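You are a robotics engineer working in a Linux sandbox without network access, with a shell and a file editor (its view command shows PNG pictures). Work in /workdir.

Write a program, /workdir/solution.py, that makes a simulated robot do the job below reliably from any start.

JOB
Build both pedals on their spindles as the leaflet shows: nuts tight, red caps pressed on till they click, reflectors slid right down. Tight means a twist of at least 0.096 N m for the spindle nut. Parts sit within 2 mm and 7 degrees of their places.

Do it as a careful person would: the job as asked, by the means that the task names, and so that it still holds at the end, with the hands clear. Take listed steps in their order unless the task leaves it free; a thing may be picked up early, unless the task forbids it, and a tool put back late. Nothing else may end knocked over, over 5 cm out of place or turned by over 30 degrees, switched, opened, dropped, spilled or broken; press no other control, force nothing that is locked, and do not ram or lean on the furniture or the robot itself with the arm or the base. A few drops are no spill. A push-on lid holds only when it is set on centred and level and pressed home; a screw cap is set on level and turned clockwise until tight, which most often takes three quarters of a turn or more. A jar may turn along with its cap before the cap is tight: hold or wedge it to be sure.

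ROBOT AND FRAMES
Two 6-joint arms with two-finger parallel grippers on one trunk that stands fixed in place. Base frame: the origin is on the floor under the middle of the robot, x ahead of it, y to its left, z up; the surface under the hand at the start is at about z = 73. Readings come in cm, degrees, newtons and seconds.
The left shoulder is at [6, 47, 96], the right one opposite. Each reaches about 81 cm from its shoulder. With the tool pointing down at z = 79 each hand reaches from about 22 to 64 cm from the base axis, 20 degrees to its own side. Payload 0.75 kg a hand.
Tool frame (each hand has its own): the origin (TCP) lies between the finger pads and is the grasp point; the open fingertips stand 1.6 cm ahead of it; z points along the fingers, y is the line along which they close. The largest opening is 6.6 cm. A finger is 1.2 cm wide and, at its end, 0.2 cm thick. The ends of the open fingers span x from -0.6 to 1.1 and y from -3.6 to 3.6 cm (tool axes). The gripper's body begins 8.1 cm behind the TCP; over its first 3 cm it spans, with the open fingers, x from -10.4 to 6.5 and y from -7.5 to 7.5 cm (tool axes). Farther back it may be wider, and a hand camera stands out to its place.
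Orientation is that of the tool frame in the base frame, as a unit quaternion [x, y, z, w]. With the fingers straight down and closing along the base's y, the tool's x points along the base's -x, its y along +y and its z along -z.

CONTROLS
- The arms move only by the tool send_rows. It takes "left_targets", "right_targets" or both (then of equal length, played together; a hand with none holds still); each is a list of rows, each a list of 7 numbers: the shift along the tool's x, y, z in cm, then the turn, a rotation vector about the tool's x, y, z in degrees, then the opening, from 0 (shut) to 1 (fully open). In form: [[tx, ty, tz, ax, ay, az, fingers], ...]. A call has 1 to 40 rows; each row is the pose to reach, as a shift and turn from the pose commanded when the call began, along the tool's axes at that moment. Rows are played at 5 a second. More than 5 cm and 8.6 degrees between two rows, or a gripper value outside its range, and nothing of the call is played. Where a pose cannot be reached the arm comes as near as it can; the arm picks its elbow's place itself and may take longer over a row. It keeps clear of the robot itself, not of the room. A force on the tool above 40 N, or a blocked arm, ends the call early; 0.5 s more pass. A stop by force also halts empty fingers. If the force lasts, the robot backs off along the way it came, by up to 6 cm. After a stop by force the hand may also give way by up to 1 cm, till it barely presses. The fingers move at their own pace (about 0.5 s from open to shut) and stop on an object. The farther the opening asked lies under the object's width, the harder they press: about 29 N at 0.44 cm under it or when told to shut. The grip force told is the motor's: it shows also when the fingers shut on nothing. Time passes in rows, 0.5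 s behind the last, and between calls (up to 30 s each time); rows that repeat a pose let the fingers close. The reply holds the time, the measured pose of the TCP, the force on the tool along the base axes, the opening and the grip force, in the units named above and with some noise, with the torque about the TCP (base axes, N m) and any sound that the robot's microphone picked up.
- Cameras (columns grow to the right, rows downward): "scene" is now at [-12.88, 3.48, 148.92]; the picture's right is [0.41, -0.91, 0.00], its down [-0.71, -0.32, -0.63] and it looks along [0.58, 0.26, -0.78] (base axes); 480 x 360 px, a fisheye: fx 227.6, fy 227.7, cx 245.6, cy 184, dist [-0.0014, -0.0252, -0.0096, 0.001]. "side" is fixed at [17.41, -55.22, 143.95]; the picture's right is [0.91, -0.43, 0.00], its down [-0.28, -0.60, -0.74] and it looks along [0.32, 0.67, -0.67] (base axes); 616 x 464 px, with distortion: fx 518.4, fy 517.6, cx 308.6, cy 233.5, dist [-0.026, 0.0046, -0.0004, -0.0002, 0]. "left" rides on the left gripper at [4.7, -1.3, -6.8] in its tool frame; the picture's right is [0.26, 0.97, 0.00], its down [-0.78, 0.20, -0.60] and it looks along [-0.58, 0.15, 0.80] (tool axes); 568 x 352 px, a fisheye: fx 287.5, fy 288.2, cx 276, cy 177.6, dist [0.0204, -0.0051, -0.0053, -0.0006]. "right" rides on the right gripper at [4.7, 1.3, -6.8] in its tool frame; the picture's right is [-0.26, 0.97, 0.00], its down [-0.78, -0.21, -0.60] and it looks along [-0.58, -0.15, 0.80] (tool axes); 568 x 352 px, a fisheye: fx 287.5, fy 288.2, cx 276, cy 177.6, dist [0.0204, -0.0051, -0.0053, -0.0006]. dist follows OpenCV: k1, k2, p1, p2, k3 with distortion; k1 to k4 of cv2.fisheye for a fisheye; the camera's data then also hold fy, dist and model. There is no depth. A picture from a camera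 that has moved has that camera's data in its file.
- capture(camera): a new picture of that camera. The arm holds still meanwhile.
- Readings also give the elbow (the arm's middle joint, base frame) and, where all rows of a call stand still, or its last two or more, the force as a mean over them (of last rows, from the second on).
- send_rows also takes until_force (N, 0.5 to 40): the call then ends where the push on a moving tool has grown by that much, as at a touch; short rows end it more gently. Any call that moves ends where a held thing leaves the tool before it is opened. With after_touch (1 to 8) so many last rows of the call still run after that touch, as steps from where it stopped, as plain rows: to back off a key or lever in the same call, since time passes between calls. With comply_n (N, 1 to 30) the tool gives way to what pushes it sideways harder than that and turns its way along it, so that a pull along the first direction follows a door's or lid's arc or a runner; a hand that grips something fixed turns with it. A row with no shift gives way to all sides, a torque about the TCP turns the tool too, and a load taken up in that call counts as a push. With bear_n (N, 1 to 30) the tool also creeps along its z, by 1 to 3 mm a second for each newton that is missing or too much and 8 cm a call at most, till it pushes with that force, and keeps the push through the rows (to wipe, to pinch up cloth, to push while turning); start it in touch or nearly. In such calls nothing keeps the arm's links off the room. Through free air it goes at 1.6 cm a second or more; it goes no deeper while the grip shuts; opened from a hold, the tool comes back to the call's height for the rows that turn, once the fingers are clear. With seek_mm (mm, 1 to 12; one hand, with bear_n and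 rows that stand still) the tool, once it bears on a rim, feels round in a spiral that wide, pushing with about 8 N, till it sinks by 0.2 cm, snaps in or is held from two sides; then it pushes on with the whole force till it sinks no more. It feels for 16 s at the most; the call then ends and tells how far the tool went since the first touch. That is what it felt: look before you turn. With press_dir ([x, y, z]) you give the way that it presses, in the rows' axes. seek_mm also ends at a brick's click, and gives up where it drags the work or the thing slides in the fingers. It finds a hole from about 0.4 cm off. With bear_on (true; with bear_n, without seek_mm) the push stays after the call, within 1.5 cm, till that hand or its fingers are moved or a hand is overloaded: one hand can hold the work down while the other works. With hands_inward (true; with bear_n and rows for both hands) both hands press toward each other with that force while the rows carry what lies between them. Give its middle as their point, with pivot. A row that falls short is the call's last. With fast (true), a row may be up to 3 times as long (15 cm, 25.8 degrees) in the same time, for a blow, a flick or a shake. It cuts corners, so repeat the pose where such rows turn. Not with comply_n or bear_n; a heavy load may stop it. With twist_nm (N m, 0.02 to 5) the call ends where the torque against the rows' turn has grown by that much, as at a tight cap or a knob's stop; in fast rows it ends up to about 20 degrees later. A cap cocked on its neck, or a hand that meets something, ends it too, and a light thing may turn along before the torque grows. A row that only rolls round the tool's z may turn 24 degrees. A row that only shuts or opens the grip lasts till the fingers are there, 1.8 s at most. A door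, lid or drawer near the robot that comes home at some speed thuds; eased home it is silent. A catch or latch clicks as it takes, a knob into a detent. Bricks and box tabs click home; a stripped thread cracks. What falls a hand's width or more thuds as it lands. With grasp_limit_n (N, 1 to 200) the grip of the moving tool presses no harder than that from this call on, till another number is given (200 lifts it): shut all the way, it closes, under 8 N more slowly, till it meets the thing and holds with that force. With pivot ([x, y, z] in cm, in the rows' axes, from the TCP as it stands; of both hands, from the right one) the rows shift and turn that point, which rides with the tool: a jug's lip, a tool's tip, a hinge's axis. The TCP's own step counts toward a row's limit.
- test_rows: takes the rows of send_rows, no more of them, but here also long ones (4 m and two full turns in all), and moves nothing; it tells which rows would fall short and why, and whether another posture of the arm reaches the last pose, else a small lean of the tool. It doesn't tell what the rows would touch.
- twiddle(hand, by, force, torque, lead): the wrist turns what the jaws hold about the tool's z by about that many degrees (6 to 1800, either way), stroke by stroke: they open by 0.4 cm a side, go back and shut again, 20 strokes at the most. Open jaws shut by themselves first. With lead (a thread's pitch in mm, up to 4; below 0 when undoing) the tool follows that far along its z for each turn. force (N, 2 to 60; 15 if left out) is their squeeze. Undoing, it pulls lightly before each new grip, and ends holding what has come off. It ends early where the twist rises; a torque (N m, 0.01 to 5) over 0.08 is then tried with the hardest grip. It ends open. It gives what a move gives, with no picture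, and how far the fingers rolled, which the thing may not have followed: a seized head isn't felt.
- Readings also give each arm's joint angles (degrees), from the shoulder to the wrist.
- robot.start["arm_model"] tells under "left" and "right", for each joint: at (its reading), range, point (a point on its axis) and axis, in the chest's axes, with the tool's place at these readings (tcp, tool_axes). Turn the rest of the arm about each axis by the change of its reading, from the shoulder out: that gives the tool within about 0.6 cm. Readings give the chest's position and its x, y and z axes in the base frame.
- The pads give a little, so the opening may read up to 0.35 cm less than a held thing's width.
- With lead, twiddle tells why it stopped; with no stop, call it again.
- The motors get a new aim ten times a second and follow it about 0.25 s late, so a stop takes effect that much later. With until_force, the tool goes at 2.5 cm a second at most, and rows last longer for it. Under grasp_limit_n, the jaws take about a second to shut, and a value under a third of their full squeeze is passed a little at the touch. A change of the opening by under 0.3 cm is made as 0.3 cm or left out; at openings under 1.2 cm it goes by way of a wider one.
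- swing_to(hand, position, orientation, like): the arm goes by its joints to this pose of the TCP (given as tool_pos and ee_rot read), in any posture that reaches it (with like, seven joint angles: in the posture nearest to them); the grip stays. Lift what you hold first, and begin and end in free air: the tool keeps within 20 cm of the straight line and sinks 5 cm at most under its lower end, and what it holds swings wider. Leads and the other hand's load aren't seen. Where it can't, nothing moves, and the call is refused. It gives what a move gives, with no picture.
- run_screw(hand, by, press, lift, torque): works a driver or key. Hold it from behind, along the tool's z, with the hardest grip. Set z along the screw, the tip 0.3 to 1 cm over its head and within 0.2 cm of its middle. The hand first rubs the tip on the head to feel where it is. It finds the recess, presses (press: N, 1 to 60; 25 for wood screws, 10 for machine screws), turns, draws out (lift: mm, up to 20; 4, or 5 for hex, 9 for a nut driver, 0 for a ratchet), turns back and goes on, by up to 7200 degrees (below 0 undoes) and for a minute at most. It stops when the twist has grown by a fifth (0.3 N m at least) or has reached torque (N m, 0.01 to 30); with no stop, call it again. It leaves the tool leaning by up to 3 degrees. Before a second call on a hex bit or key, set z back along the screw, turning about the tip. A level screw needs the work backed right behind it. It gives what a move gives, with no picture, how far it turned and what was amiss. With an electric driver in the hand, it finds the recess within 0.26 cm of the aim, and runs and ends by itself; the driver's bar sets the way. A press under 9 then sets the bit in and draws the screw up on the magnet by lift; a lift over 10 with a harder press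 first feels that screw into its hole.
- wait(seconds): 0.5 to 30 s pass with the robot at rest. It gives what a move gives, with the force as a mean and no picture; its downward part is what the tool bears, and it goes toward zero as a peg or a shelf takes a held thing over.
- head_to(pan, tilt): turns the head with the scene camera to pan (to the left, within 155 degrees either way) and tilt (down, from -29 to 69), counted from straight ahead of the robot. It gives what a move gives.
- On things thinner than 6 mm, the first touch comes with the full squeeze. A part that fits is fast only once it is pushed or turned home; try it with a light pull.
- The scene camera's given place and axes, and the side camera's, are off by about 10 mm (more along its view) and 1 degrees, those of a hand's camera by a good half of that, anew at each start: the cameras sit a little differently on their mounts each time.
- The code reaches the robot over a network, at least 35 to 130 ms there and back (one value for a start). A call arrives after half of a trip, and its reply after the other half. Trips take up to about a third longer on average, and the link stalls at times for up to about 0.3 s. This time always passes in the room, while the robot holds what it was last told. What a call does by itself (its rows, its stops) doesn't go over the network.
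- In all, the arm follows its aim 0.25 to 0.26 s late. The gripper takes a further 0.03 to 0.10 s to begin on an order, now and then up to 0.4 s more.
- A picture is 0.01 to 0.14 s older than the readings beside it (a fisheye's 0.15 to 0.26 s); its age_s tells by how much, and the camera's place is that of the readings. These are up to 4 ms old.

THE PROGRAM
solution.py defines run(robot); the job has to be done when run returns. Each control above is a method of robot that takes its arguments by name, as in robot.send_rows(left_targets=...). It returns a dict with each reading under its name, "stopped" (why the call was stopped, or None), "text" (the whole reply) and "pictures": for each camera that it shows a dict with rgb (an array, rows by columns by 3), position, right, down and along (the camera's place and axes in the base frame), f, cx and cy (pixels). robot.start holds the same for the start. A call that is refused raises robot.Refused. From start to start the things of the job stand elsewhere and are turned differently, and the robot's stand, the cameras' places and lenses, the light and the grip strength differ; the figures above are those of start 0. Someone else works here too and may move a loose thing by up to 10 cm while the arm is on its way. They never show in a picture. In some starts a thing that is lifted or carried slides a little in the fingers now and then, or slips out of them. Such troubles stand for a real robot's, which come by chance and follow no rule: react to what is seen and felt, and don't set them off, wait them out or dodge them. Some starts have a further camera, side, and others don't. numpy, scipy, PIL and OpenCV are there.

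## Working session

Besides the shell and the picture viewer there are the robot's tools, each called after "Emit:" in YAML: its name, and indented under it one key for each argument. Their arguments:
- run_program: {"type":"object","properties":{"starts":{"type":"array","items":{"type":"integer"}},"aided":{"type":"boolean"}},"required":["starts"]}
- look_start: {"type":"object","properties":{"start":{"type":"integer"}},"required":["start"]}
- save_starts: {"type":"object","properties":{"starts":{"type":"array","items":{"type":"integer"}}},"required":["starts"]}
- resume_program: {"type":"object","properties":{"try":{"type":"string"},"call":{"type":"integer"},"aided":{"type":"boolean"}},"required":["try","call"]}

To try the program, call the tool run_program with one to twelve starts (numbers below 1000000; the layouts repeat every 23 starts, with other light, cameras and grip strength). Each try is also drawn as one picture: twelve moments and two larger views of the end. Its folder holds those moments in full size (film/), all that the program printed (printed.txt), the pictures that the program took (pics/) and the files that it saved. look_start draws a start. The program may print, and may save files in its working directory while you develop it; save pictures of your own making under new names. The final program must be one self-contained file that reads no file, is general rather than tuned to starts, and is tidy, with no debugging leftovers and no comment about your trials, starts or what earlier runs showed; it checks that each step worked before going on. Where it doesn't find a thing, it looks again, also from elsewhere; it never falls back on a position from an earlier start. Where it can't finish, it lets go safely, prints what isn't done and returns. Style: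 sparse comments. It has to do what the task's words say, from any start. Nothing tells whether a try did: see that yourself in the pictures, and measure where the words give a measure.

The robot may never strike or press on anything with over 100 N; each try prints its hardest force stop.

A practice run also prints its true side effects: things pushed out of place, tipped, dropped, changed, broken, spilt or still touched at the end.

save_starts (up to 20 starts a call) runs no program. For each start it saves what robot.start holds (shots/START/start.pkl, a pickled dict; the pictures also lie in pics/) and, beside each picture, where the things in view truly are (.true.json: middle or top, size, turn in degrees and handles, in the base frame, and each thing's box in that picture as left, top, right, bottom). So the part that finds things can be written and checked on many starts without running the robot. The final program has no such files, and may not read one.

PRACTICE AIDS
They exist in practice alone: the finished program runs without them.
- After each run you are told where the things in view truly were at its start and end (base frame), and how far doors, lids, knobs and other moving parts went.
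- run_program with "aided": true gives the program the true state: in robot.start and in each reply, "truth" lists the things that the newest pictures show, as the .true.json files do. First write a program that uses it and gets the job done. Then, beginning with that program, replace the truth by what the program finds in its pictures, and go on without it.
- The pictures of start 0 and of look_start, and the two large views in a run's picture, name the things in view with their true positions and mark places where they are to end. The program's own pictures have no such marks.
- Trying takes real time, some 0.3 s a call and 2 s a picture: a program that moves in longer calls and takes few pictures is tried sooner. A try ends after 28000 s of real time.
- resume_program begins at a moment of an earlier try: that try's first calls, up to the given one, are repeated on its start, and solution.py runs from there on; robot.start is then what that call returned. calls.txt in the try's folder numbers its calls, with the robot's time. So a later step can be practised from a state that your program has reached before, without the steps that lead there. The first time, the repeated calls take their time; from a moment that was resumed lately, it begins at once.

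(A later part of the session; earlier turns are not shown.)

```bash
cd /workdir; python3 -c "
import json,glob,pickle
for s in range(40):
    d=json.load(open(f'shots/{s}/pics/000_scene.true.json'))
    st=pickle.load(open(f'shots/{s}/start.pkl','rb'))
    print('START',s, list(st['pictures']), st['left_tool_pos'], st['right_tool_pos'], st['head pan, tilt'], st['chest position'], st['pictures']['scene']['position'], st['arm_model']['left']['point'][1])
    th={}
    for f in glob.glob(f'shots/{s}/pics/*.true.json'):
        for t in json.load(open(f))['things']:
            th[(t['name'],tuple(t['centre']))]=t
    if s<25:
      for k in sorted(th):
        t=th[k]
        print('    ',t['name'],t['centre'],t['size'],t['yaw'],t['tilt'])
" > /tmp/all.txt; head -150 /tmp/all.txt; grep START /tmp/all.txt
```

```text
START 0 ['scene', 'right', 'left', 'side'] [36.01, 21.35, 104.87] [28.37, -6.23, 106.58] [24.0, 50.9] [-0.0, 0.01, 95.99] [-12.88   3.48 148.92] [6.0, 47.0, 0.0]
     amber reflector [54.5, -30.5, 77.0] [0.6, 1.4, 5.6] -90.0 0
     amber reflector [54.5, -25.0, 77.0] [0.6, 1.4, 5.6] -90.0 0
     amber reflector [54.5, 24.0, 77.0] [0.6, 1.4, 5.6] -90.0 0
     amber reflector [54.5, 29.5, 77.0] [0.6, 1.4, 5.6] -90.0 0
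     blue nipple driver [36.2, 49.0, 79.6] [2.4, 2.2, 10.8] -90.0 2
     driver holder [36.0, 49.0, 75.3] [7.0, 7.0, 4.6] -90.0 0
     dust cap [36.8, 20.6, 74.1] [2.6, 2.6, 2.2] -153.0 180
     dust cap [41.9, -23.9, 75.3] [2.6, 2.6, 2.2] -177.0 0
     pedal bearing [55.5, -17.0, 75.3] [1.9, 1.9, 0.6] -90.0 0
     pedal bearing [55.5, 16.0, 75.3] [1.9, 1.9, 0.6] -90.0 0
     pedal body [64.7, -15.7, 77.7] [8.7, 2.5, 7.0] 19.0 0
     pedal body [65.6, 16.8, 77.7] [8.7, 2.5, 7.0] 28.0 0
     rim plug [21.7, 47.6, 75.2] [1.0, 1.0, 0.8] -90.0 0
     rim plug [25.3, 47.6, 75.2] [1.0, 1.0, 0.8] -90.0 0
     spindle nut [42.9, 14.9, 74.6] [1.8, 1.8, 0.9] 28.0 0
     spindle nut [47.0, -17.0, 74.6] [1.8, 1.8, 0.9] -90.0 0
START 1 ['scene', 'right', 'left', 'side'] [38.99, 21.53, 97.98] [27.87, -8.01, 107.62] [-6.9, 34.9] [0.01, 0.0, 96.0] [-10.72  -1.21 151.53] [6.0, 47.0, 0.0]
     amber reflector [54.5, -35.5, 77.0] [0.6, 1.4, 5.6] -90.0 0
     amber reflector [54.5, -30.0, 77.0] [0.6, 1.4, 5.6] -90.0 0
     amber reflector [54.5, 19.0, 77.0] [0.6, 1.4, 5.6] -90.0 0
     amber reflector [54.5, 24.5, 77.0] [0.6, 1.4, 5.6] -90.0 0
     blue nipple driver [36.2, 44.0, 79.6] [2.4, 2.2, 10.8] -90.0 2
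     driver holder [36.0, 44.0, 75.3] [7.0, 7.0, 4.6] -90.0 0
     dust cap [39.1, 14.4, 74.1] [2.6, 2.6, 2.2] -82.0 0
     dust cap [43.2, -26.7, 75.3] [2.6, 2.6, 2.2] -118.0 0
     pedal bearing [55.5, -22.0, 75.3] [1.9, 1.9, 0.6] -90.0 0
     pedal bearing [55.5, 11.0, 75.3] [1.9, 1.9, 0.6] -90.0 0
     pedal body [67.1, 13.0, 77.7] [8.7, 2.5, 7.0] 76.0 0
     pedal body [69.0, -25.4, 77.7] [8.7, 2.5, 7.0] -108.0 0
     rim plug [21.7, 42.6, 75.2] [1.0, 1.0, 0.8] -90.0 0
     rim plug [25.3, 42.6, 75.2] [1.0, 1.0, 0.8] -90.0 0
     spindle nut [42.8, 1.6, 74.6] [1.8, 1.8, 0.9] 107.0 0
     spindle nut [47.0, -22.0, 74.6] [1.8, 1.8, 0.9] -90.0 0
START 2 ['scene', 'right', 'left', 'side'] [33.49, 25.02, 108.79] [28.55, -5.32, 106.24] [22.7, 35.4] [0.01, 0.0, 96.0] [-11.46   3.87 151.45] [6.0, 47.0, 0.0]
     amber reflector [54.5, -25.5, 77.0] [0.6, 1.4, 5.6] -90.0 0
     amber reflector [54.5, -20.0, 77.0] [0.6, 1.4, 5.6] -90.0 0
     amber reflector [54.5, 29.0, 77.0] [0.6, 1.4, 5.6] -90.0 0
     amber reflector [54.5, 34.5, 77.0] [0.6, 1.4, 5.6] -90.0 0
     blue nipple driver [36.2, 54.0, 79.6] [2.4, 2.2, 10.8] -90.0 2
     dust cap [39.4, -17.0, 74.6] [2.6, 2.6, 2.2] -49.0 28
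     dust cap [46.5, 29.0, 75.3] [2.6, 2.6, 2.2] -90.0 0
     pedal bearing [55.5, -12.0, 75.3] [1.9, 1.9, 0.6] -90.0 0
     pedal bearing [55.5, 21.0, 75.3] [1.9, 1.9, 0.6] -90.0 0
     pedal body [66.1, 23.5, 77.7] [8.7, 2.5, 7.0] -23.0 0
     pedal body [67.6, -16.1, 77.7] [8.7, 2.5, 7.0] -52.0 0
     pedal holder [58.5, 4.5, 79.6] [21.0, 9.0, 10.8] -90.0 0
     pedal parts board [56.5, 4.5, 74.7] [80.0, 31.0, 3.4] -90.0 0
     rim plug [25.3, 52.6, 75.2] [1.0, 1.0, 0.8] -90.0 0
     spindle nut [41.1, 26.9, 74.6] [1.8, 1.8, 0.9] 125.0 0
     spindle nut [47.0, -12.0, 74.6] [1.8, 1.8, 0.9] -90.0 0
START 3 ['scene', 'right', 'left', 'side'] [42.23, 34.51, 107.42] [35.13, -3.92, 95.6] [-15.1, 54.3] [-0.01, -0.01, 95.99] [-12.81  -2.13 148.43] [6.0, 47.0, 0.0]
     amber reflector [54.5, -25.5, 77.0] [0.6, 1.4, 5.6] -90.0 0
     amber reflector [54.5, -20.0, 77.0] [0.6, 1.4, 5.6] -90.0 0
     amber reflector [54.5, 29.0, 77.0] [0.6, 1.4, 5.6] -90.0 0
     amber reflector [54.5, 34.5, 77.0] [0.6, 1.4, 5.6] -90.0 0
     blue nipple driver [36.2, 54.0, 79.6] [2.4, 2.2, 10.8] -90.0 2
     driver holder [36.0, 54.0, 75.3] [7.0, 7.0, 4.6] -90.0 0
     dust cap [38.3, 25.4, 74.1] [2.6, 2.6, 2.2] -161.0 0
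     dust cap [46.5, -20.0, 75.3] [2.6, 2.6, 2.2] -90.0 0
     pedal bearing [55.5, -12.0, 75.3] [1.9, 1.9, 0.6] -90.0 0
     pedal bearing [55.5, 21.0, 75.3] [1.9, 1.9, 0.6] -90.0 0
     pedal body [59.5, -12.4, 77.7] [8.7, 2.5, 7.0] -89.0 0
     pedal body [68.2, 16.2, 77.7] [8.7, 2.5, 7.0] 100.0 0
     pedal holder [58.5, 4.5, 79.6] [21.0, 9.0, 10.8] -90.0 0
     pedal parts board [56.5, 4.5, 74.7] [80.0, 31.0, 3.4] -90.0 0
     spindle nut [32.8, 19.2, 73.4] [1.8, 1.8, 0.9] 166.0 0
     spindle nut [47.4, -15.5, 74.6] [1.8, 1.8, 0.9] 136.0 0
START 4 ['scene', 'right', 'left', 'side'] [34.96, 23.03, 103.13] [28.57, -5.06, 107.61] [-5.5, 28.5] [0.0, -0.0, 96.01] [-10.32  -1.   152.68] [6.0, 47.0, 0.0]
     amber reflector [54.5, -25.5, 77.0] [0.6, 1.4, 5.6] -90.0 0
     amber reflector [54.5, -20.0, 77.0] [0.6, 1.4, 5.6] -90.0 0
     amber reflector [54.5, 29.0, 77.0] [0.6, 1.4, 5.6] -90.0 0
     amber reflector [54.5, 34.5, 77.0] [0.6, 1.4, 5.6] -90.0 0
     blue nipple driver [36.2, 54.0, 79.6] [2.4, 2.2, 10.8] -90.0 2
     dust cap [36.8, -15.0, 74.1] [2.6, 2.6, 2.2] -29.0 0
     dust cap [37.0, 22.8, 74.1] [2.6, 2.6, 2.2] -77.0 0
     pedal bearing [55.5, -12.0, 75.3] [1.9, 1.9, 0.6] -90.0 0
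     pedal bearing [55.5, 21.0, 75.3] [1.9, 1.9, 0.6] -90.0 0
     pedal body [61.1, -12.9, 77.7] [8.7, 2.5, 7.0] 123.0 0
     pedal body [68.0, 13.5, 77.7] [8.7, 2.5, 7.0] 51.0 0
     pedal holder [58.5, 4.5, 79.6] [21.0, 9.0, 10.8] -90.0 0
     pedal parts board [56.5, 4.5, 74.7] [80.0, 31.0, 3.4] -90.0 0
     rim plug [25.3, 52.6, 75.2] [1.0, 1.0, 0.8] -90.0 0
     spindle nut [40.5, -10.7, 73.9] [1.8, 1.8, 0.9] 90.0 90
     spindle nut [47.8, 14.3, 74.6] [1.8, 1.8, 0.9] -178.0 0
START 5 ['scene', 'right', 'left', 'side'] [34.43, 23.86, 107.01] [27.37, -9.62, 106.53] [25.1, 42.7] [-0.0, -0.01, 95.98] [-12.17   3.99 150.21] [6.0, 47.0, 0.0]
     amber reflector [54.5, -30.5, 77.0] [0.6, 1.4, 5.6] -90.0 0
     amber reflector [54.5, -25.0, 77.0] [0.6, 1.4, 5.6] -90.0 0
     amber reflector [54.5, 24.0, 77.0] [0.6, 1.4, 5.6] -90.0 0
     amber reflector [54.5, 29.5, 77.0] [0.6, 1.4, 5.6] -90.0 0
     blue nipple driver [36.2, 49.0, 79.6] [2.4, 2.2, 10.8] -90.0 2
     driver holder [36.0, 49.0, 75.3] [7.0, 7.0, 4.6] -90.0 0
     dust cap [37.3, 20.8, 74.1] [2.6, 2.6, 2.2] 12.0 0
     dust cap [41.2, -22.3, 75.3] [2.6, 2.6, 2.2] -49.0 0
     pedal bearing [55.5, -17.0, 75.3] [1.9, 1.9, 0.6] -90.0 0
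     pedal bearing [55.5, 16.0, 75.3] [1.9, 1.9, 0.6] -90.0 0
     pedal body [63.4, -16.2, 77.7] [8.7, 2.5, 7.0] 26.0 0
     pedal body [68.3, 16.0, 77.7] [8.7, 2.5, 7.0] -88.0 0
     rim plug [21.7, 47.6, 75.2] [1.0, 1.0, 0.8] -90.0 0
     rim plug [25.3, 47.6, 75.2] [1.0, 1.0, 0.8] -90.0 0
     spindle nut [43.0, -15.1, 74.6] [1.8, 1.8, 0.9] -14.0 0
     spindle nut [44.9, 5.5, 74.6] [1.8, 1.8, 0.9] 32.0 0
START 6 ['scene', 'right', 'left', 'side'] [40.63, 27.08, 101.6] [28.42, -5.74, 105.35] [10.3, 36.3] [-0.01, -0.01, 96.0] [-10.91   1.78 151.29] [6.0, 47.0, 0.0]
     amber reflector [54.5, -30.5, 77.0] [0.6, 1.4, 5.6] -90.0 0
     amber reflector [54.5, -25.0, 77.0] [0.6, 1.4, 5.6] -90.0 0
     amber reflector [54.5, 24.0, 77.0] [0.6, 1.4, 5.6] -90.0 0
     amber reflector [54.5, 29.5, 77.0] [0.6, 1.4, 5.6] -90.0 0
     blue nipple driver [36.2, 49.0, 79.6] [2.4, 2.2, 10.8] -90.0 2
     driver holder [36.0, 49.0, 75.3] [7.0, 7.0, 4.6] -90.0 0
     dust cap [43.4, 22.0, 75.3] [2.6, 2.6, 2.2] 163.0 0
     dust cap [46.5, -25.0, 75.3] [2.6, 2.6, 2.2] -90.0 0
     pedal bearing [55.5, -17.0, 75.3] [1.9, 1.9, 0.6] -90.0 0
     pedal bearing [55.5, 16.0, 75.3] [1.9, 1.9, 0.6] -90.0 0
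     pedal body [62.3, 20.7, 77.7] [8.7, 2.5, 7.0] -113.0 0
     pedal body [65.2, -16.2, 77.7] [8.7, 2.5, 7.0] -25.0 0
     rim plug [21.7, 47.6, 75.2] [1.0, 1.0, 0.8] -90.0 0
     rim plug [25.3, 47.6, 75.2] [1.0, 1.0, 0.8] -90.0 0
     spindle nut [39.7, -17.1, 73.4] [1.8, 1.8, 0.9] -40.0 0
     spindle nut [43.0, 8.6, 74.6] [1.8, 1.8, 0.9] 155.0 0
START 7 ['scene', 'right', 'left', 'side'] [41.53, 32.18, 105.32] [33.41, -11.63, 100.53] [9.9, 68.8] [0.01, -0.01, 95.99] [-14.65   1.06 146.61] [6.0, 47.0, 0.0]
     amber reflector [54.5, -30.5, 77.0] [0.6, 1.4, 5.6] -90.0 0
     amber reflector [54.5, -25.0, 77.0] [0.6, 1.4, 5.6] -90.0 0
     amber reflector [54.5, 24.0, 77.0] [0.6, 1.4, 5.6] -90.0 0
     amber reflector [54.5, 29.5, 77.0] [0.6, 1.4, 5.6] -90.0 0
     blue nipple driver [36.2, 49.0, 79.6] [2.4, 2.2, 10.8] -90.0 2
     driver holder [36.0, 49.0, 75.3] [7.0, 7.0, 4.6] -90.0 0
     dust cap [42.8, -22.7, 75.3] [2.6, 2.6, 2.2] -90.0 0
     dust cap [43.9, 20.2, 75.3] [2.6, 2.6, 2.2] -136.0 0
     pedal bearing [55.5, -17.0, 75.3] [1.9, 1.9, 0.6] -90.0 0
     pedal bearing [55.5, 16.0, 75.3] [1.9, 1.9, 0.6] -90.0 0
     pedal body [62.5, 20.5, 77.7] [8.7, 2.5, 7.0] 122.0 0
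     pedal body [67.1, -6.6, 77.7] [8.7, 2.5, 7.0] 72.0 0
     pedal holder [58.5, -0.5, 79.6] [21.0, 9.0, 10.8] -90.0 0
     pedal parts board [56.5, -0.5, 74.7] [80.0, 31.0, 3.4] -90.0 0
     spindle nut [39.5, -17.0, 73.4] [1.8, 1.8, 0.9] -142.0 0
     spindle nut [46.8, 4.9, 74.6] [1.8, 1.8, 0.9] -61.0 0
START 8 ['scene', 'right', 'left', 'side'] [45.17, 30.89, 102.2] [28.37, -6.13, 107.41] [-9.4, 44.8] [-0.0, -0.0, 96.0] [-11.61  -1.51 149.88] [6.0, 47.0, 0.0]
     amber reflector [54.5, -25.5, 77.0] [0.6, 1.4, 5.6] -90.0 0
     amber reflector [54.5, -20.0, 77.0] [0.6, 1.4, 5.6] -90.0 0
     amber reflector [54.5, 29.0, 77.0] [0.6, 1.4, 5.6] -90.0 0
     amber reflector [54.5, 34.5, 77.0] [0.6, 1.4, 5.6] -90.0 0
     blue nipple driver [36.2, 54.0, 79.6] [2.4, 2.2, 10.8] -90.0 2
     driver holder [36.0, 54.0, 75.3] [7.0, 7.0, 4.6] -90.0 0
     dust cap [39.4, -15.1, 74.1] [2.6, 2.6, 2.2] 102.0 0
     dust cap [44.3, 26.9, 75.3] [2.6, 2.6, 2.2] -109.0 0
     pedal bearing [55.5, -12.0, 75.3] [1.9, 1.9, 0.6] -90.0 0
     pedal bearing [55.5, 21.0, 75.3] [1.9, 1.9, 0.6] -90.0 0
     pedal body [61.5, 26.7, 77.7] [8.7, 2.5, 7.0] 25.0 0
     pedal body [68.5, -5.0, 77.7] [8.7, 2.5, 7.0] 93.0 0
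     pedal holder [58.5, 4.5, 79.6] [21.0, 9.0, 10.8] -90.0 0
START 0 ['scene', 'right', 'left', 'side'] [36.01, 21.35, 104.87] [28.37, -6.23, 106.58] [24.0, 50.9] [-0.0, 0.01, 95.99] [-12.88   3.48 148.92] [6.0, 47.0, 0.0]
START 1 ['scene', 'right', 'left', 'side'] [38.99, 21.53, 97.98] [27.87, -8.01, 107.62] [-6.9, 34.9] [0.01, 0.0, 96.0] [-10.72  -1.21 151.53] [6.0, 47.0, 0.0]
START 2 ['scene', 'right', 'left', 'side'] [33.49, 25.02, 108.79] [28.55, -5.32, 106.24] [22.7, 35.4] [0.01, 0.0, 96.0] [-11.46   3.87 151.45] [6.0, 47.0, 0.0]
START 3 ['scene', 'right', 'left', 'side'] [42.23, 34.51, 107.42] [35.13, -3.92, 95.6] [-15.1, 54.3] [-0.01, -0.01, 95.99] [-12.81  -2.13 148.43] [6.0, 47.0, 0.0]
START 4 ['scene', 'right', 'left', 'side'] [34.96, 23.03, 103.13] [28.57, -5.06, 107.61] [-5.5, 28.5] [0.0, -0.0, 96.01] [-10.32  -1.   152.68] [6.0, 47.0, 0.0]
START 5 ['scene', 'right', 'left', 'side'] [34.43, 23.86, 107.01] [27.37, -9.62, 106.53] [25.1, 42.7] [-0.0, -0.01, 95.98] [-12.17   3.99 150.21] [6.0, 47.0, 0.0]
START 6 ['scene', 'right', 'left', 'side'] [40.63, 27.08, 101.6] [28.42, -5.74, 105.35] [10.3, 36.3] [-0.01, -0.01, 96.0] [-10.91   1.78 151.29] [6.0, 47.0, 0.0]
START 7 ['scene', 'right', 'left', 'side'] [41.53, 32.18, 105.32] [33.41, -11.63, 100.53] [9.9, 68.8] [0.01, -0.01, 95.99] [-14.65   1.06 146.61] [6.0, 47.0, 0.0]
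START 8 ['scene', 'right', 'left', 'side'] [45.17, 30.89, 102.2] [28.37, -6.13, 107.41] [-9.4, 44.8] [-0.0, -0.0, 96.0] [-11.61  -1.51 149.88] [6.0, 47.0, 0.0]
START 9 ['scene', 'right', 'left', 'side'] [36.57, 25.99, 106.66] [34.71, -6.94, 101.55] [-11.0, 55.3] [0.02, -0.01, 95.98] [-12.81  -1.53 148.28] [6.0, 47.0, 0.0]
START 10 ['scene', 'right', 'left', 'side'] [35.57, 21.99, 99.17] [33.89, -10.11, 101.33] [-2.0, 63.8] [-0.0, 0.0, 96.0] [-13.82  -0.25 147.18] [6.0, 47.0, 0.0]
START 11 ['scene', 'right', 'left', 'side'] [39.56, 30.95, 100.74] [28.49, -5.26, 103.5] [-0.1, 49.1] [-0.0, 0.0, 96.0] [-1.1930e+01 -2.0000e-02  1.4919e+02] [6.0, 47.0, 0.0]
START 12 ['scene', 'right', 'left', 'side'] [39.34, 26.5, 99.65] [34.74, -6.86, 102.85] [14.3, 37.4] [-0.01, -0.0, 96.0] [-11.14   2.42 151.11] [6.0, 47.0, 0.0]
START 13 ['scene', 'right', 'left', 'side'] [37.65, 26.65, 101.38] [27.92, -7.91, 107.78] [3.4, 34.7] [0.01, -0.01, 96.0] [-10.66   0.59 151.57] [6.0, 47.0, 0.0]
START 14 ['scene', 'right', 'left', 'side'] [32.48, 14.2, 103.62] [26.51, -11.69, 108.88] [13.8, 68.8] [0.02, -0.02, 96.0] [-14.74   1.47 146.61] [6.0, 47.0, 0.0]
START 15 ['scene', 'right', 'left', 'side'] [32.48, 14.15, 99.29] [32.74, -13.43, 102.09] [-25.6, 38.6] [-0.01, 0.01, 96.0] [-11.89  -4.22 150.89] [6.0, 47.0, 0.0]
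START 16 ['scene', 'right', 'left', 'side'] [40.03, 30.76, 106.26] [34.78, -6.62, 98.03] [15.0, 40.9] [-0.01, -0.0, 96.0] [-11.44   2.49 150.51] [6.0, 47.0, 0.0]
START 17 ['scene', 'right', 'left', 'side'] [32.94, 13.06, 102.36] [32.6, -13.88, 101.15] [-16.2, 50.7] [0.01, -0.0, 96.01] [-12.45  -2.4  148.95] [6.0, 47.0, 0.0]
START 18 ['scene', 'right', 'left', 'side'] [42.51, 35.41, 98.08] [35.21, -3.22, 95.68] [-11.4, 41.7] [-0.01, -0.0, 96.0] [-11.37  -1.88 150.37] [6.0, 47.0, 0.0]
START 19 ['scene', 'right', 'left', 'side'] [43.85, 33.49, 100.15] [28.54, -5.11, 105.43] [-13.6, 33.4] [0.02, -0.0, 96.01] [-10.83  -2.39 151.81] [6.0, 47.0, 0.0]
START 20 ['scene', 'right', 'left', 'side'] [36.14, 21.13, 104.15] [34.92, -5.75, 102.22] [28.9, 68.8] [-0.0, 0.01, 96.02] [-15.33   2.96 146.61] [6.0, 47.0, 0.0]
START 21 ['scene', 'right', 'left', 'side'] [32.7, 13.64, 99.43] [37.9, -17.65, 98.57] [21.0, 60.1] [0.01, 0.01, 96.02] [-13.78   2.65 147.64] [6.0, 47.0, 0.0]
START 22 ['scene', 'right', 'left', 'side'] [39.09, 28.97, 101.54] [28.23, -6.59, 108.61] [23.2, 34.4] [-0.01, 0.01, 95.99] [-11.44   3.98 151.62] [6.0, 47.0, 0.0]
START 23 ['scene', 'right', 'left', 'side'] [42.83, 30.18, 99.61] [27.77, -8.38, 106.15] [15.8, 60.5] [0.02, -0.0, 95.99] [-13.63   2.   147.58] [6.0, 47.0, 0.0]
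START 24 ['scene', 'right', 'left', 'side'] [35.67, 21.86, 107.07] [33.57, -11.05, 99.65] [6.9, 43.0] [-0.04, 0.0, 95.99] [-11.37   1.12 150.16] [6.0, 47.0, 0.0]
START 25 ['scene', 'right', 'left', 'side'] [43.95, 34.13, 101.66] [28.47, -5.75, 104.52] [4.9, 44.6] [-0.01, -0.02, 95.99] [-11.49   0.79 149.9 ] [6.0, 47.0, 0.0]
START 26 ['scene', 'right', 'left', 'side'] [36.14, 21.18, 105.47] [28.02, -7.44, 108.3] [-10.7, 31.6] [0.01, -0.0, 96.01] [-10.62  -1.92 152.13] [6.0, 47.0, 0.0]
START 27 ['scene', 'right', 'left', 'side'] [40.32, 30.04, 101.1] [35.06, -4.66, 95.62] [-21.4, 54.1] [0.0, -0.0, 96.0] [-13.08  -2.98 148.45] [6.0, 47.0, 0.0]
START 28 ['scene', 'right', 'left', 'side'] [36.69, 26.22, 100.9] [34.81, -6.43, 100.55] [3.8, 52.3] [-0.01, -0.0, 96.0] [-12.31   0.56 148.71] [6.0, 47.0, 0.0]
START 29 ['scene', 'right', 'left', 'side'] [37.12, 19.3, 102.53] [33.77, -10.52, 100.19] [-5.6, 61.7] [-0.01, -0.0, 96.01] [-13.55  -0.71 147.43] [6.0, 47.0, 0.0]
START 30 ['scene', 'right', 'left', 'side'] [30.72, 17.66, 106.0] [28.48, -5.44, 105.12] [23.2, 40.8] [-0.01, 0.0, 96.0] [-11.88   3.78 150.53] [6.0, 47.0, 0.0]
START 31 ['scene', 'right', 'left', 'side'] [34.18, 24.13, 106.56] [35.3, -1.64, 95.59] [-15.3, 56.8] [0.01, 0.01, 95.99] [-13.12  -2.07 148.09] [6.0, 47.0, 0.0]
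START 32 ['scene', 'right', 'left', 'side'] [36.42, 28.6, 103.33] [35.11, -4.29, 95.71] [28.2, 42.3] [0.01, -0.01, 96.01] [-12.37   4.46 150.27] [6.0, 47.0, 0.0]
START 33 ['scene', 'right', 'left', 'side'] [32.07, 14.99, 101.12] [32.81, -13.33, 105.57] [-8.7, 49.8] [-0.0, -0.0, 95.99] [-12.11  -1.33 149.09] [6.0, 47.0, 0.0]
START 34 ['scene', 'right', 'left', 'side'] [38.69, 33.53, 105.99] [28.28, -6.52, 107.87] [9.8, 68.4] [-0.01, -0.01, 96.0] [-14.59   1.05 146.65] [6.0, 47.0, 0.0]
START 35 ['scene', 'right', 'left', 'side'] [34.56, 30.51, 107.38] [35.01, -5.18, 100.97] [5.9, 67.8] [-0.0, 0.01, 95.98] [-14.44   0.65 146.72] [6.0, 47.0, 0.0]
START 36 ['scene', 'right', 'left', 'side'] [35.64, 21.84, 105.71] [35.14, -3.63, 95.65] [3.2, 43.9] [-0.01, -0.01, 96.02] [-11.41   0.51 150.01] [6.0, 47.0, 0.0]
START 37 ['scene', 'right', 'left', 'side'] [32.75, 13.48, 105.07] [34.22, -8.79, 100.26] [-27.8, 68.7] [0.0, 0.01, 96.0] [-15.26  -2.86 146.62] [6.0, 47.0, 0.0]
START 38 ['scene', 'right', 'left', 'side'] [32.3, 14.57, 104.3] [33.78, -10.56, 99.92] [-20.0, 47.3] [0.0, 0.01, 95.99] [-12.27  -3.07 149.47] [6.0, 47.0, 0.0]
START 39 ['scene', 'right', 'left', 'side'] [42.7, 32.39, 103.38] [28.19, -6.98, 107.54] [20.8, 44.6] [-0.0, 0.01, 96.01] [-12.06   3.29 149.91] [6.0, 47.0, 0.0]
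```

```bash
cd /workdir; python3 -c "
import json,glob,pickle
for s in range(40):
    th={}
    for f in glob.glob(f'shots/{s}/pics/*.true.json'):
        for t in json.load(open(f))['things']:
            th[(t['name'],tuple(t['centre']))]=t
    y0=sum(t['centre'][1] for t in th.values() if t['name']=='pedal bearing')/2
    o=f'{s:2d} y0={y0:5.1f} '
    for k in sorted(th,key=lambda k:(k[0],k[1][1])):
        t=th[k]
        if t['name'] in('dust cap','spindle nut','pedal body'):
            c=t['centre']
            o+=f\"{t['name'].split()[1]}({c[0]:.1f},{c[1]-y0:.1f},{c[2]:.1f} y{t['yaw']:.0f}\"+(f\" T{t['tilt']}\" if t['tilt'] else '')+') '
        elif t['name'] in ('amber reflector','pedal bearing'):
            c=t['centre']
            if (round(c[0],1),round(abs(c[1]-y0),1)) not in ((54.5,30),(54.5,24.5),(55.5,16.5)) or t['tilt'] or t['yaw']!=-90: o+=' ODD'+str(t)
    print(o, set(k[0] for k in th)-{'dust cap','spindle nut','pedal body','amber reflector','pedal bearing','pedal holder','pedal parts board','blue nipple driver','driver holder','rim plug'} or '')
"; python3 -c "
from PIL import Image
im=Image.open('/workdir/shots/0/pics/000_side.png'); print(im.size)
im.crop((380,60,616,330)).resize((236*5,270*5),Image.LANCZOS).save('/tmp/a.png')
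im.crop((220,160,520,440)).resize((300*4,280*4),Image.LANCZOS).save('/tmp/b.png')
"
```

```text
 0 y0= -0.5 cap(41.9,-23.4,75.3 y-177) cap(36.8,21.1,74.1 y-153 T180) body(64.7,-15.2,77.7 y19) body(65.6,17.3,77.7 y28) nut(47.0,-16.5,74.6 y-90) nut(42.9,15.4,74.6 y28)  
 1 y0= -5.5 cap(43.2,-21.2,75.3 y-118) cap(39.1,19.9,74.1 y-82) body(69.0,-19.9,77.7 y-108) body(67.1,18.5,77.7 y76) nut(47.0,-16.5,74.6 y-90) nut(42.8,7.1,74.6 y107)  
 2 y0=  4.5 cap(39.4,-21.5,74.6 y-49 T28) cap(46.5,24.5,75.3 y-90) body(67.6,-20.6,77.7 y-52) body(66.1,19.0,77.7 y-23) nut(47.0,-16.5,74.6 y-90) nut(41.1,22.4,74.6 y125)  
 3 y0=  4.5 cap(46.5,-24.5,75.3 y-90) cap(38.3,20.9,74.1 y-161) body(59.5,-16.9,77.7 y-89) body(68.2,11.7,77.7 y100) nut(47.4,-20.0,74.6 y136) nut(32.8,14.7,73.4 y166)  
 4 y0=  4.5 cap(36.8,-19.5,74.1 y-29) cap(37.0,18.3,74.1 y-77) body(61.1,-17.4,77.7 y123) body(68.0,9.0,77.7 y51) nut(40.5,-15.2,73.9 y90 T90) nut(47.8,9.8,74.6 y-178)  
 5 y0= -0.5 cap(41.2,-21.8,75.3 y-49) cap(37.3,21.3,74.1 y12) body(63.4,-15.7,77.7 y26) body(68.3,16.5,77.7 y-88) nut(43.0,-14.6,74.6 y-14) nut(44.9,6.0,74.6 y32)  
 6 y0= -0.5 cap(46.5,-24.5,75.3 y-90) cap(43.4,22.5,75.3 y163) body(65.2,-15.7,77.7 y-25) body(62.3,21.2,77.7 y-113) nut(39.7,-16.6,73.4 y-40) nut(43.0,9.1,74.6 y155)  
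 7 y0= -0.5 cap(42.8,-22.2,75.3 y-90) cap(43.9,20.7,75.3 y-136) body(67.1,-6.1,77.7 y72) body(62.5,21.0,77.7 y122) nut(39.5,-16.5,73.4 y-142) nut(46.8,5.4,74.6 y-61)  
 8 y0=  4.5 cap(39.4,-19.6,74.1 y102) cap(44.3,22.4,75.3 y-109) body(68.5,-9.5,77.7 y93) body(61.5,22.2,77.7 y25) nut(47.7,-15.4,74.6 y-77) nut(38.5,7.2,73.4 y135)  
 9 y0=  4.5 cap(43.7,-22.8,75.3 y-90) cap(49.8,24.9,75.3 y134) body(64.3,-16.9,77.7 y-108) body(66.8,16.6,77.7 y147) nut(39.5,-20.0,73.4 y114) nut(43.1,15.8,74.6 y-76)  
10 y0= -5.5 cap(46.5,-24.5,75.3 y-90) cap(50.4,25.3,75.3 y-35) body(68.3,-22.4,77.7 y-69) body(62.3,21.8,77.7 y-142) nut(41.3,-15.3,74.6 y24) nut(47.3,9.1,74.6 y-27)  
11 y0=  4.5 cap(42.8,-23.8,75.3 y28) cap(48.8,20.3,75.3 y12) body(67.8,-14.2,77.7 y165) body(64.0,15.4,77.7 y22) nut(34.6,-15.6,73.4 y33) nut(35.0,10.7,73.4 y33)  
12 y0=  4.5 cap(41.3,-19.7,75.3 y-23) cap(49.2,25.4,75.3 y30) body(59.4,-20.3,77.7 y92) body(63.3,16.5,77.7 y-62) nut(49.7,-17.0,74.6 y-63) nut(39.7,14.6,73.9 y92 T90)  
13 y0=  4.5 cap(37.6,-22.1,74.1 y125) cap(49.0,21.9,75.3 y-30) body(68.3,-19.6,77.7 y-52) body(68.7,13.2,77.7 y-122) nut(44.4,-19.8,74.6 y150) nut(37.1,17.7,73.4 y-29)  
14 y0= -5.5 cap(38.4,-19.3,74.1 y-9) cap(36.5,19.6,74.1 y97 T180) body(55.2,-20.9,77.7 y-174) body(60.4,21.8,77.7 y100) nut(42.6,-16.0,74.6 y-100) nut(48.6,16.6,74.6 y-7)  
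15 y0= -5.5 cap(38.1,-21.3,74.1 y-45) cap(36.5,22.0,74.1 y-105) body(63.2,-18.8,77.7 y87) body(62.5,18.2,77.7 y21) nut(44.7,-15.9,74.6 y-11) nut(47.6,6.5,74.6 y-59)  
16 y0=  4.5 cap(46.5,-24.5,75.3 y-90) cap(41.9,19.2,75.3 y140) body(65.5,-16.9,77.7 y-2) body(69.4,12.1,77.7 y-72) nut(34.9,-10.7,73.4 y-101) nut(35.4,15.9,73.4 y58)  
17 y0= -5.5 cap(42.2,-22.9,75.3 y-80) cap(36.4,14.4,74.1 y-70 T180) body(62.9,-17.8,77.7 y29) body(63.2,14.3,77.7 y1) nut(31.2,-17.0,73.4 y37) nut(48.3,11.4,74.6 y-109)  
18 y0=  4.5 cap(39.5,-22.1,74.1 y146) cap(43.1,22.6,75.3 y-169) body(69.9,3.4,77.7 y-76) body(64.4,18.2,77.7 y98) nut(46.4,-19.9,74.6 y113) nut(36.4,10.8,73.4 y-110)  
19 y0=  4.5 cap(45.5,-22.7,75.3 y76) cap(35.8,18.7,74.1 y-92 T180) body(62.8,-22.2,77.7 y-19) body(68.6,18.7,77.7 y-113) nut(39.8,-18.0,73.4 y139) nut(35.7,21.2,73.4 y-98)  
20 y0=  4.5 cap(45.5,-22.9,75.3 y127) cap(44.5,19.9,75.3 y79) body(67.3,-16.3,77.7 y-96) body(68.8,12.8,77.7 y-88) nut(31.5,-11.7,73.4 y-35) nut(40.2,18.0,73.9 y-146 T50)  
21 y0= -5.5 cap(44.7,-23.9,75.3 y-30) cap(42.2,14.6,75.3 y-104) body(62.3,-21.9,77.7 y-67) body(65.5,16.0,77.7 y-147) nut(48.6,-16.3,74.6 y-69) nut(48.5,10.4,74.6 y19)  
22 y0=  4.5 cap(35.9,-22.6,74.1 y163 T180) cap(49.2,22.8,75.3 y59) body(63.3,-18.1,77.7 y-18) body(67.8,15.8,77.7 y-40) nut(48.6,-17.2,74.6 y141) nut(40.2,10.3,73.9 y-88 T51)  
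23 y0= -0.5 cap(41.9,-23.4,75.3 y-177) cap(36.8,21.1,74.1 y-153 T180) body(64.7,-15.2,77.7 y19) body(65.6,17.3,77.7 y28) nut(47.0,-16.5,74.6 y-90) nut(42.9,15.4,74.6 y28)  
24 y0= -5.5 cap(43.2,-21.2,75.3 y-118) cap(39.1,19.9,74.1 y-82) body(69.0,-19.9,77.7 y-108) body(67.1,18.5,77.7 y76) nut(47.0,-16.5,74.6 y-90) nut(42.8,7.1,74.6 y107)  
25 y0=  4.5 cap(39.4,-21.5,74.6 y-49 T28) cap(46.5,24.5,75.3 y-90) body(67.6,-20.6,77.7 y-52) body(66.1,19.0,77.7 y-23) nut(47.0,-16.5,74.6 y-90) nut(41.1,22.4,74.6 y125)  
26 y0=  4.5 cap(46.5,-24.5,75.3 y-90) cap(38.3,20.9,74.1 y-161) body(59.5,-16.9,77.7 y-89) body(68.2,11.7,77.7 y100) nut(47.4,-20.0,74.6 y136) nut(32.8,14.7,73.4 y166)  
27 y0=  4.5 cap(36.8,-19.5,74.1 y-29) cap(37.0,18.3,74.1 y-77) body(61.1,-17.4,77.7 y123) body(68.0,9.0,77.7 y51) nut(40.5,-15.2,73.9 y90 T90) nut(47.8,9.8,74.6 y-178)  
28 y0= -0.5 cap(41.2,-21.8,75.3 y-49) cap(37.3,21.3,74.1 y12) body(63.4,-15.7,77.7 y26) body(68.3,16.5,77.7 y-88) nut(43.0,-14.6,74.6 y-14) nut(44.9,6.0,74.6 y32)  
29 y0= -0.5 cap(46.5,-24.5,75.3 y-90) cap(43.4,22.5,75.3 y163) body(65.2,-15.7,77.7 y-25) body(62.3,21.2,77.7 y-113) nut(39.7,-16.6,73.4 y-40) nut(43.0,9.1,74.6 y155)  
30 y0= -0.5 cap(42.8,-22.2,75.3 y-90) cap(43.9,20.7,75.3 y-136) body(67.1,-6.1,77.7 y72) body(62.5,21.0,77.7 y122) nut(39.5,-16.5,73.4 y-142) nut(46.8,5.4,74.6 y-61)  
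31 y0=  4.5 cap(39.4,-19.6,74.1 y102) cap(44.3,22.4,75.3 y-109) body(68.5,-9.5,77.7 y93) body(61.5,22.2,77.7 y25) nut(47.7,-15.4,74.6 y-77) nut(38.5,7.2,73.4 y135)  
32 y0=  4.5 cap(43.7,-22.8,75.3 y-90) cap(49.8,24.9,75.3 y134) body(64.3,-16.9,77.7 y-108) body(66.8,16.6,77.7 y147) nut(39.5,-20.0,73.4 y114) nut(43.1,15.8,74.6 y-76)  
33 y0= -5.5 cap(46.5,-24.5,75.3 y-90) cap(50.4,25.3,75.3 y-35) body(68.3,-22.4,77.7 y-69) body(62.3,21.8,77.7 y-142) nut(41.3,-15.3,74.6 y24) nut(47.3,9.1,74.6 y-27)  
34 y0=  4.5 cap(42.8,-23.8,75.3 y28) cap(48.8,20.3,75.3 y12) body(67.8,-14.2,77.7 y165) body(64.0,15.4,77.7 y22) nut(34.6,-15.6,73.4 y33) nut(35.0,10.7,73.4 y33)  
35 y0=  4.5 cap(41.3,-19.7,75.3 y-23) cap(49.2,25.4,75.3 y29) body(59.4,-20.3,77.7 y92) body(63.3,16.5,77.7 y-63) nut(49.7,-17.0,74.6 y-63) nut(39.7,14.6,73.9 y92 T90)  
36 y0=  4.5 cap(37.6,-22.1,74.1 y125) cap(49.0,21.9,75.3 y-30) body(68.3,-19.6,77.7 y-52) body(68.7,13.2,77.7 y-122) nut(44.4,-19.8,74.6 y150) nut(37.1,17.7,73.4 y-29)  
37 y0= -5.5 cap(38.4,-19.3,74.1 y-9) cap(36.5,19.6,74.1 y97 T180) body(55.2,-20.9,77.7 y-174) body(60.4,21.8,77.7 y100) nut(42.6,-16.0,74.6 y-100) nut(48.6,16.6,74.6 y-7)  
38 y0= -5.5 cap(38.1,-21.3,74.1 y-45) cap(36.5,22.0,74.1 y-105) body(63.2,-18.8,77.7 y87) body(62.5,18.2,77.7 y21) nut(44.7,-15.9,74.6 y-11) nut(47.6,6.5,74.6 y-59)  
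39 y0=  4.5 cap(46.5,-24.5,75.3 y-90) cap(41.9,19.2,75.3 y140) body(65.5,-16.9,77.7 y-2) body(69.4,12.1,77.7 y-72) nut(34.9,-10.7,73.4 y-101) nut(35.4,15.9,73.4 y58)  
(616, 464)
```

View /tmp/a.png

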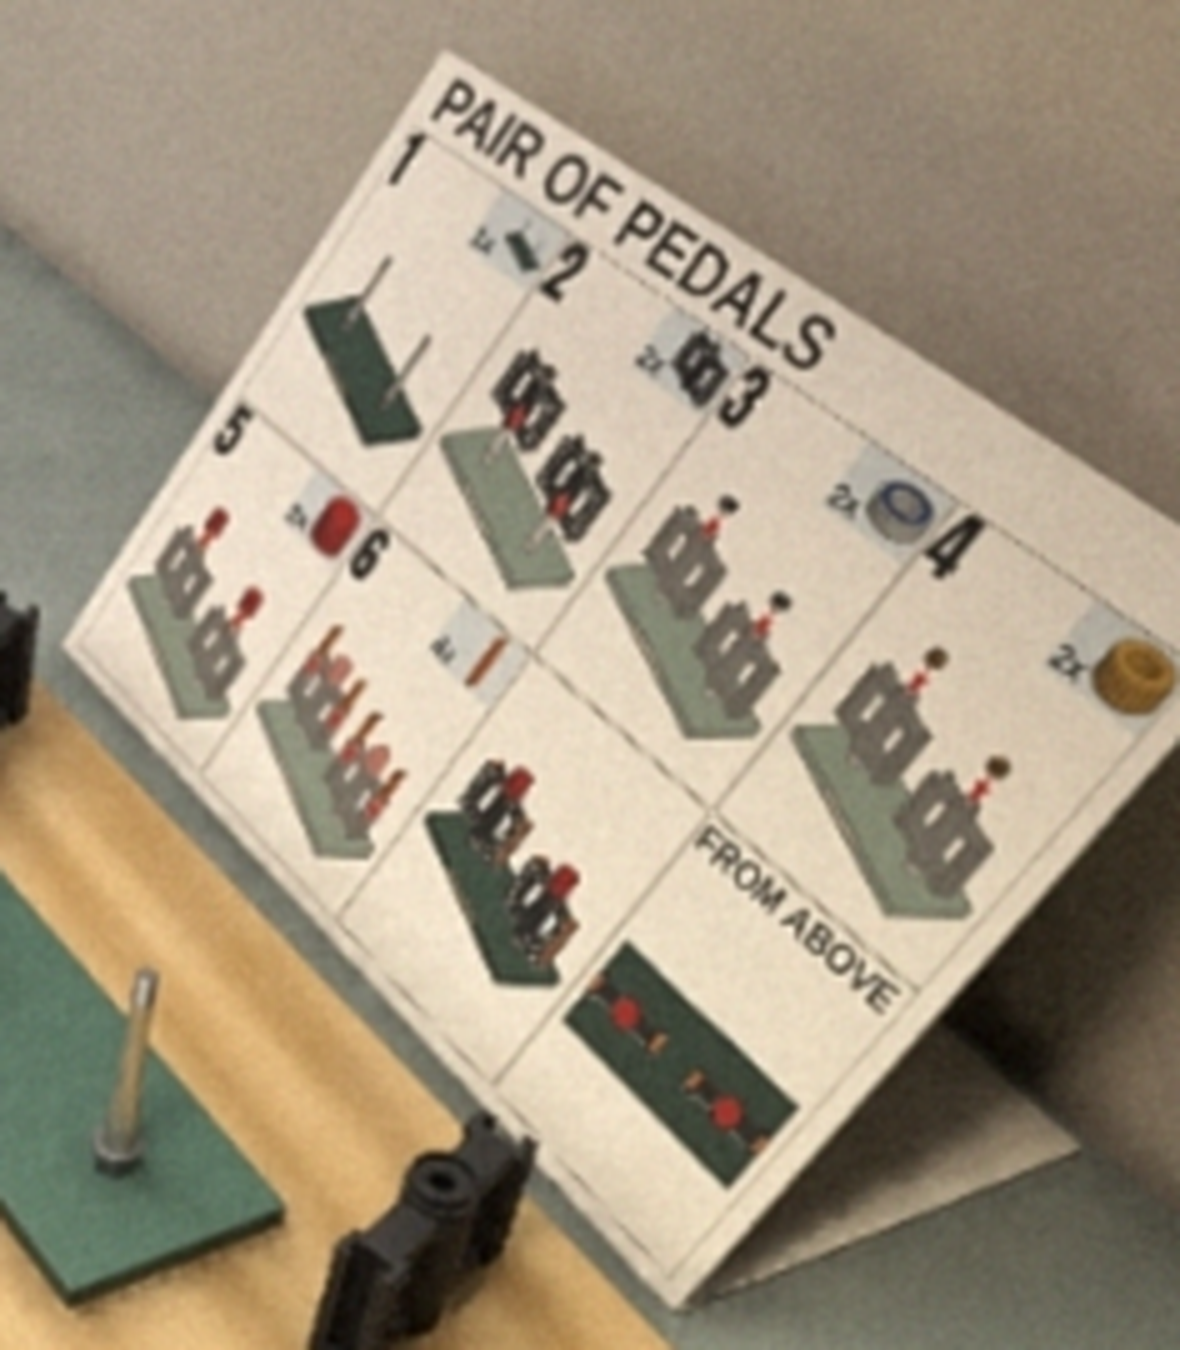

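View /tmp/b.png

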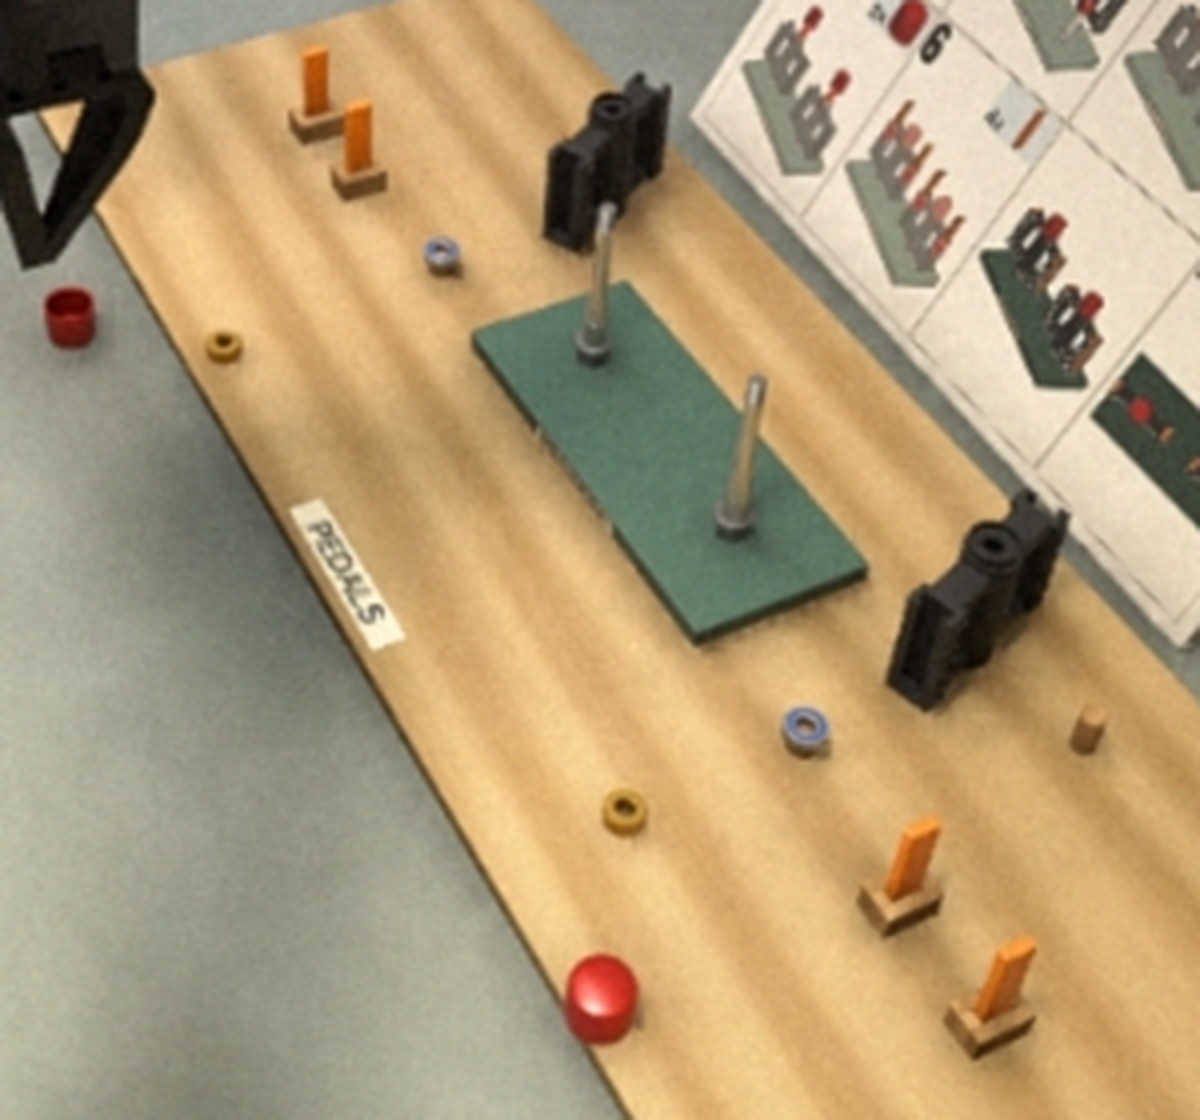

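```bash
mkdir -p /workdir/dev; cd /workdir; cat > solution.py <<'EOF'
import numpy as np, pickle, os, time
from scipy.spatial.transform import Rotation as Rot

def orient(az, tilt, flip=False):
    R = Rot.from_euler('z', az, degrees=True) * Rot.from_euler('y', 180 - tilt, degrees=True)
    if flip: R = R * Rot.from_euler('z', 180, degrees=True)
    return R

def run(robot):
    print(os.getcwd(), [a for a in dir(robot) if not a.startswith('_')])
    print(robot.start.keys())
    print(robot.start.get('truth'))
    log = []
    def show(tag, r):
        print('==', tag, list(r.get('pictures', {})), [k for k in r if k not in robot.start]); print(r['text']); log.append((tag, r))
    show('rows', robot.send_rows(left_targets=[[0,0,-1,0,0,0,1]]))
    show('test', robot.test_rows(left_targets=[[-22.5,-16.5,18,0,0,0,1]]))
    show('head', robot.head_to(pan=0, tilt=45))
    for name, h, p, R in [('a','left',[50,22,95],orient(-30,0)), ('b','right',[50,-22,95],orient(30,0)),
                       ('c','left',[54,14,92],orient(-35,25)), ('d','right',[58,-20,90],orient(30,15))]:
        try:
            show(name, robot.swing_to(hand=h, position=p, orientation=R.as_quat().tolist()))
        except robot.Refused as e:
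            print('refused', e)
        show(name+'cap', robot.capture(camera=h))
    show('side', robot.capture(camera='side'))
    show('scene', robot.capture(camera='scene'))
    pickle.dump(log, open('log.pkl','wb'))
EOF
```

```text
(no output)
```

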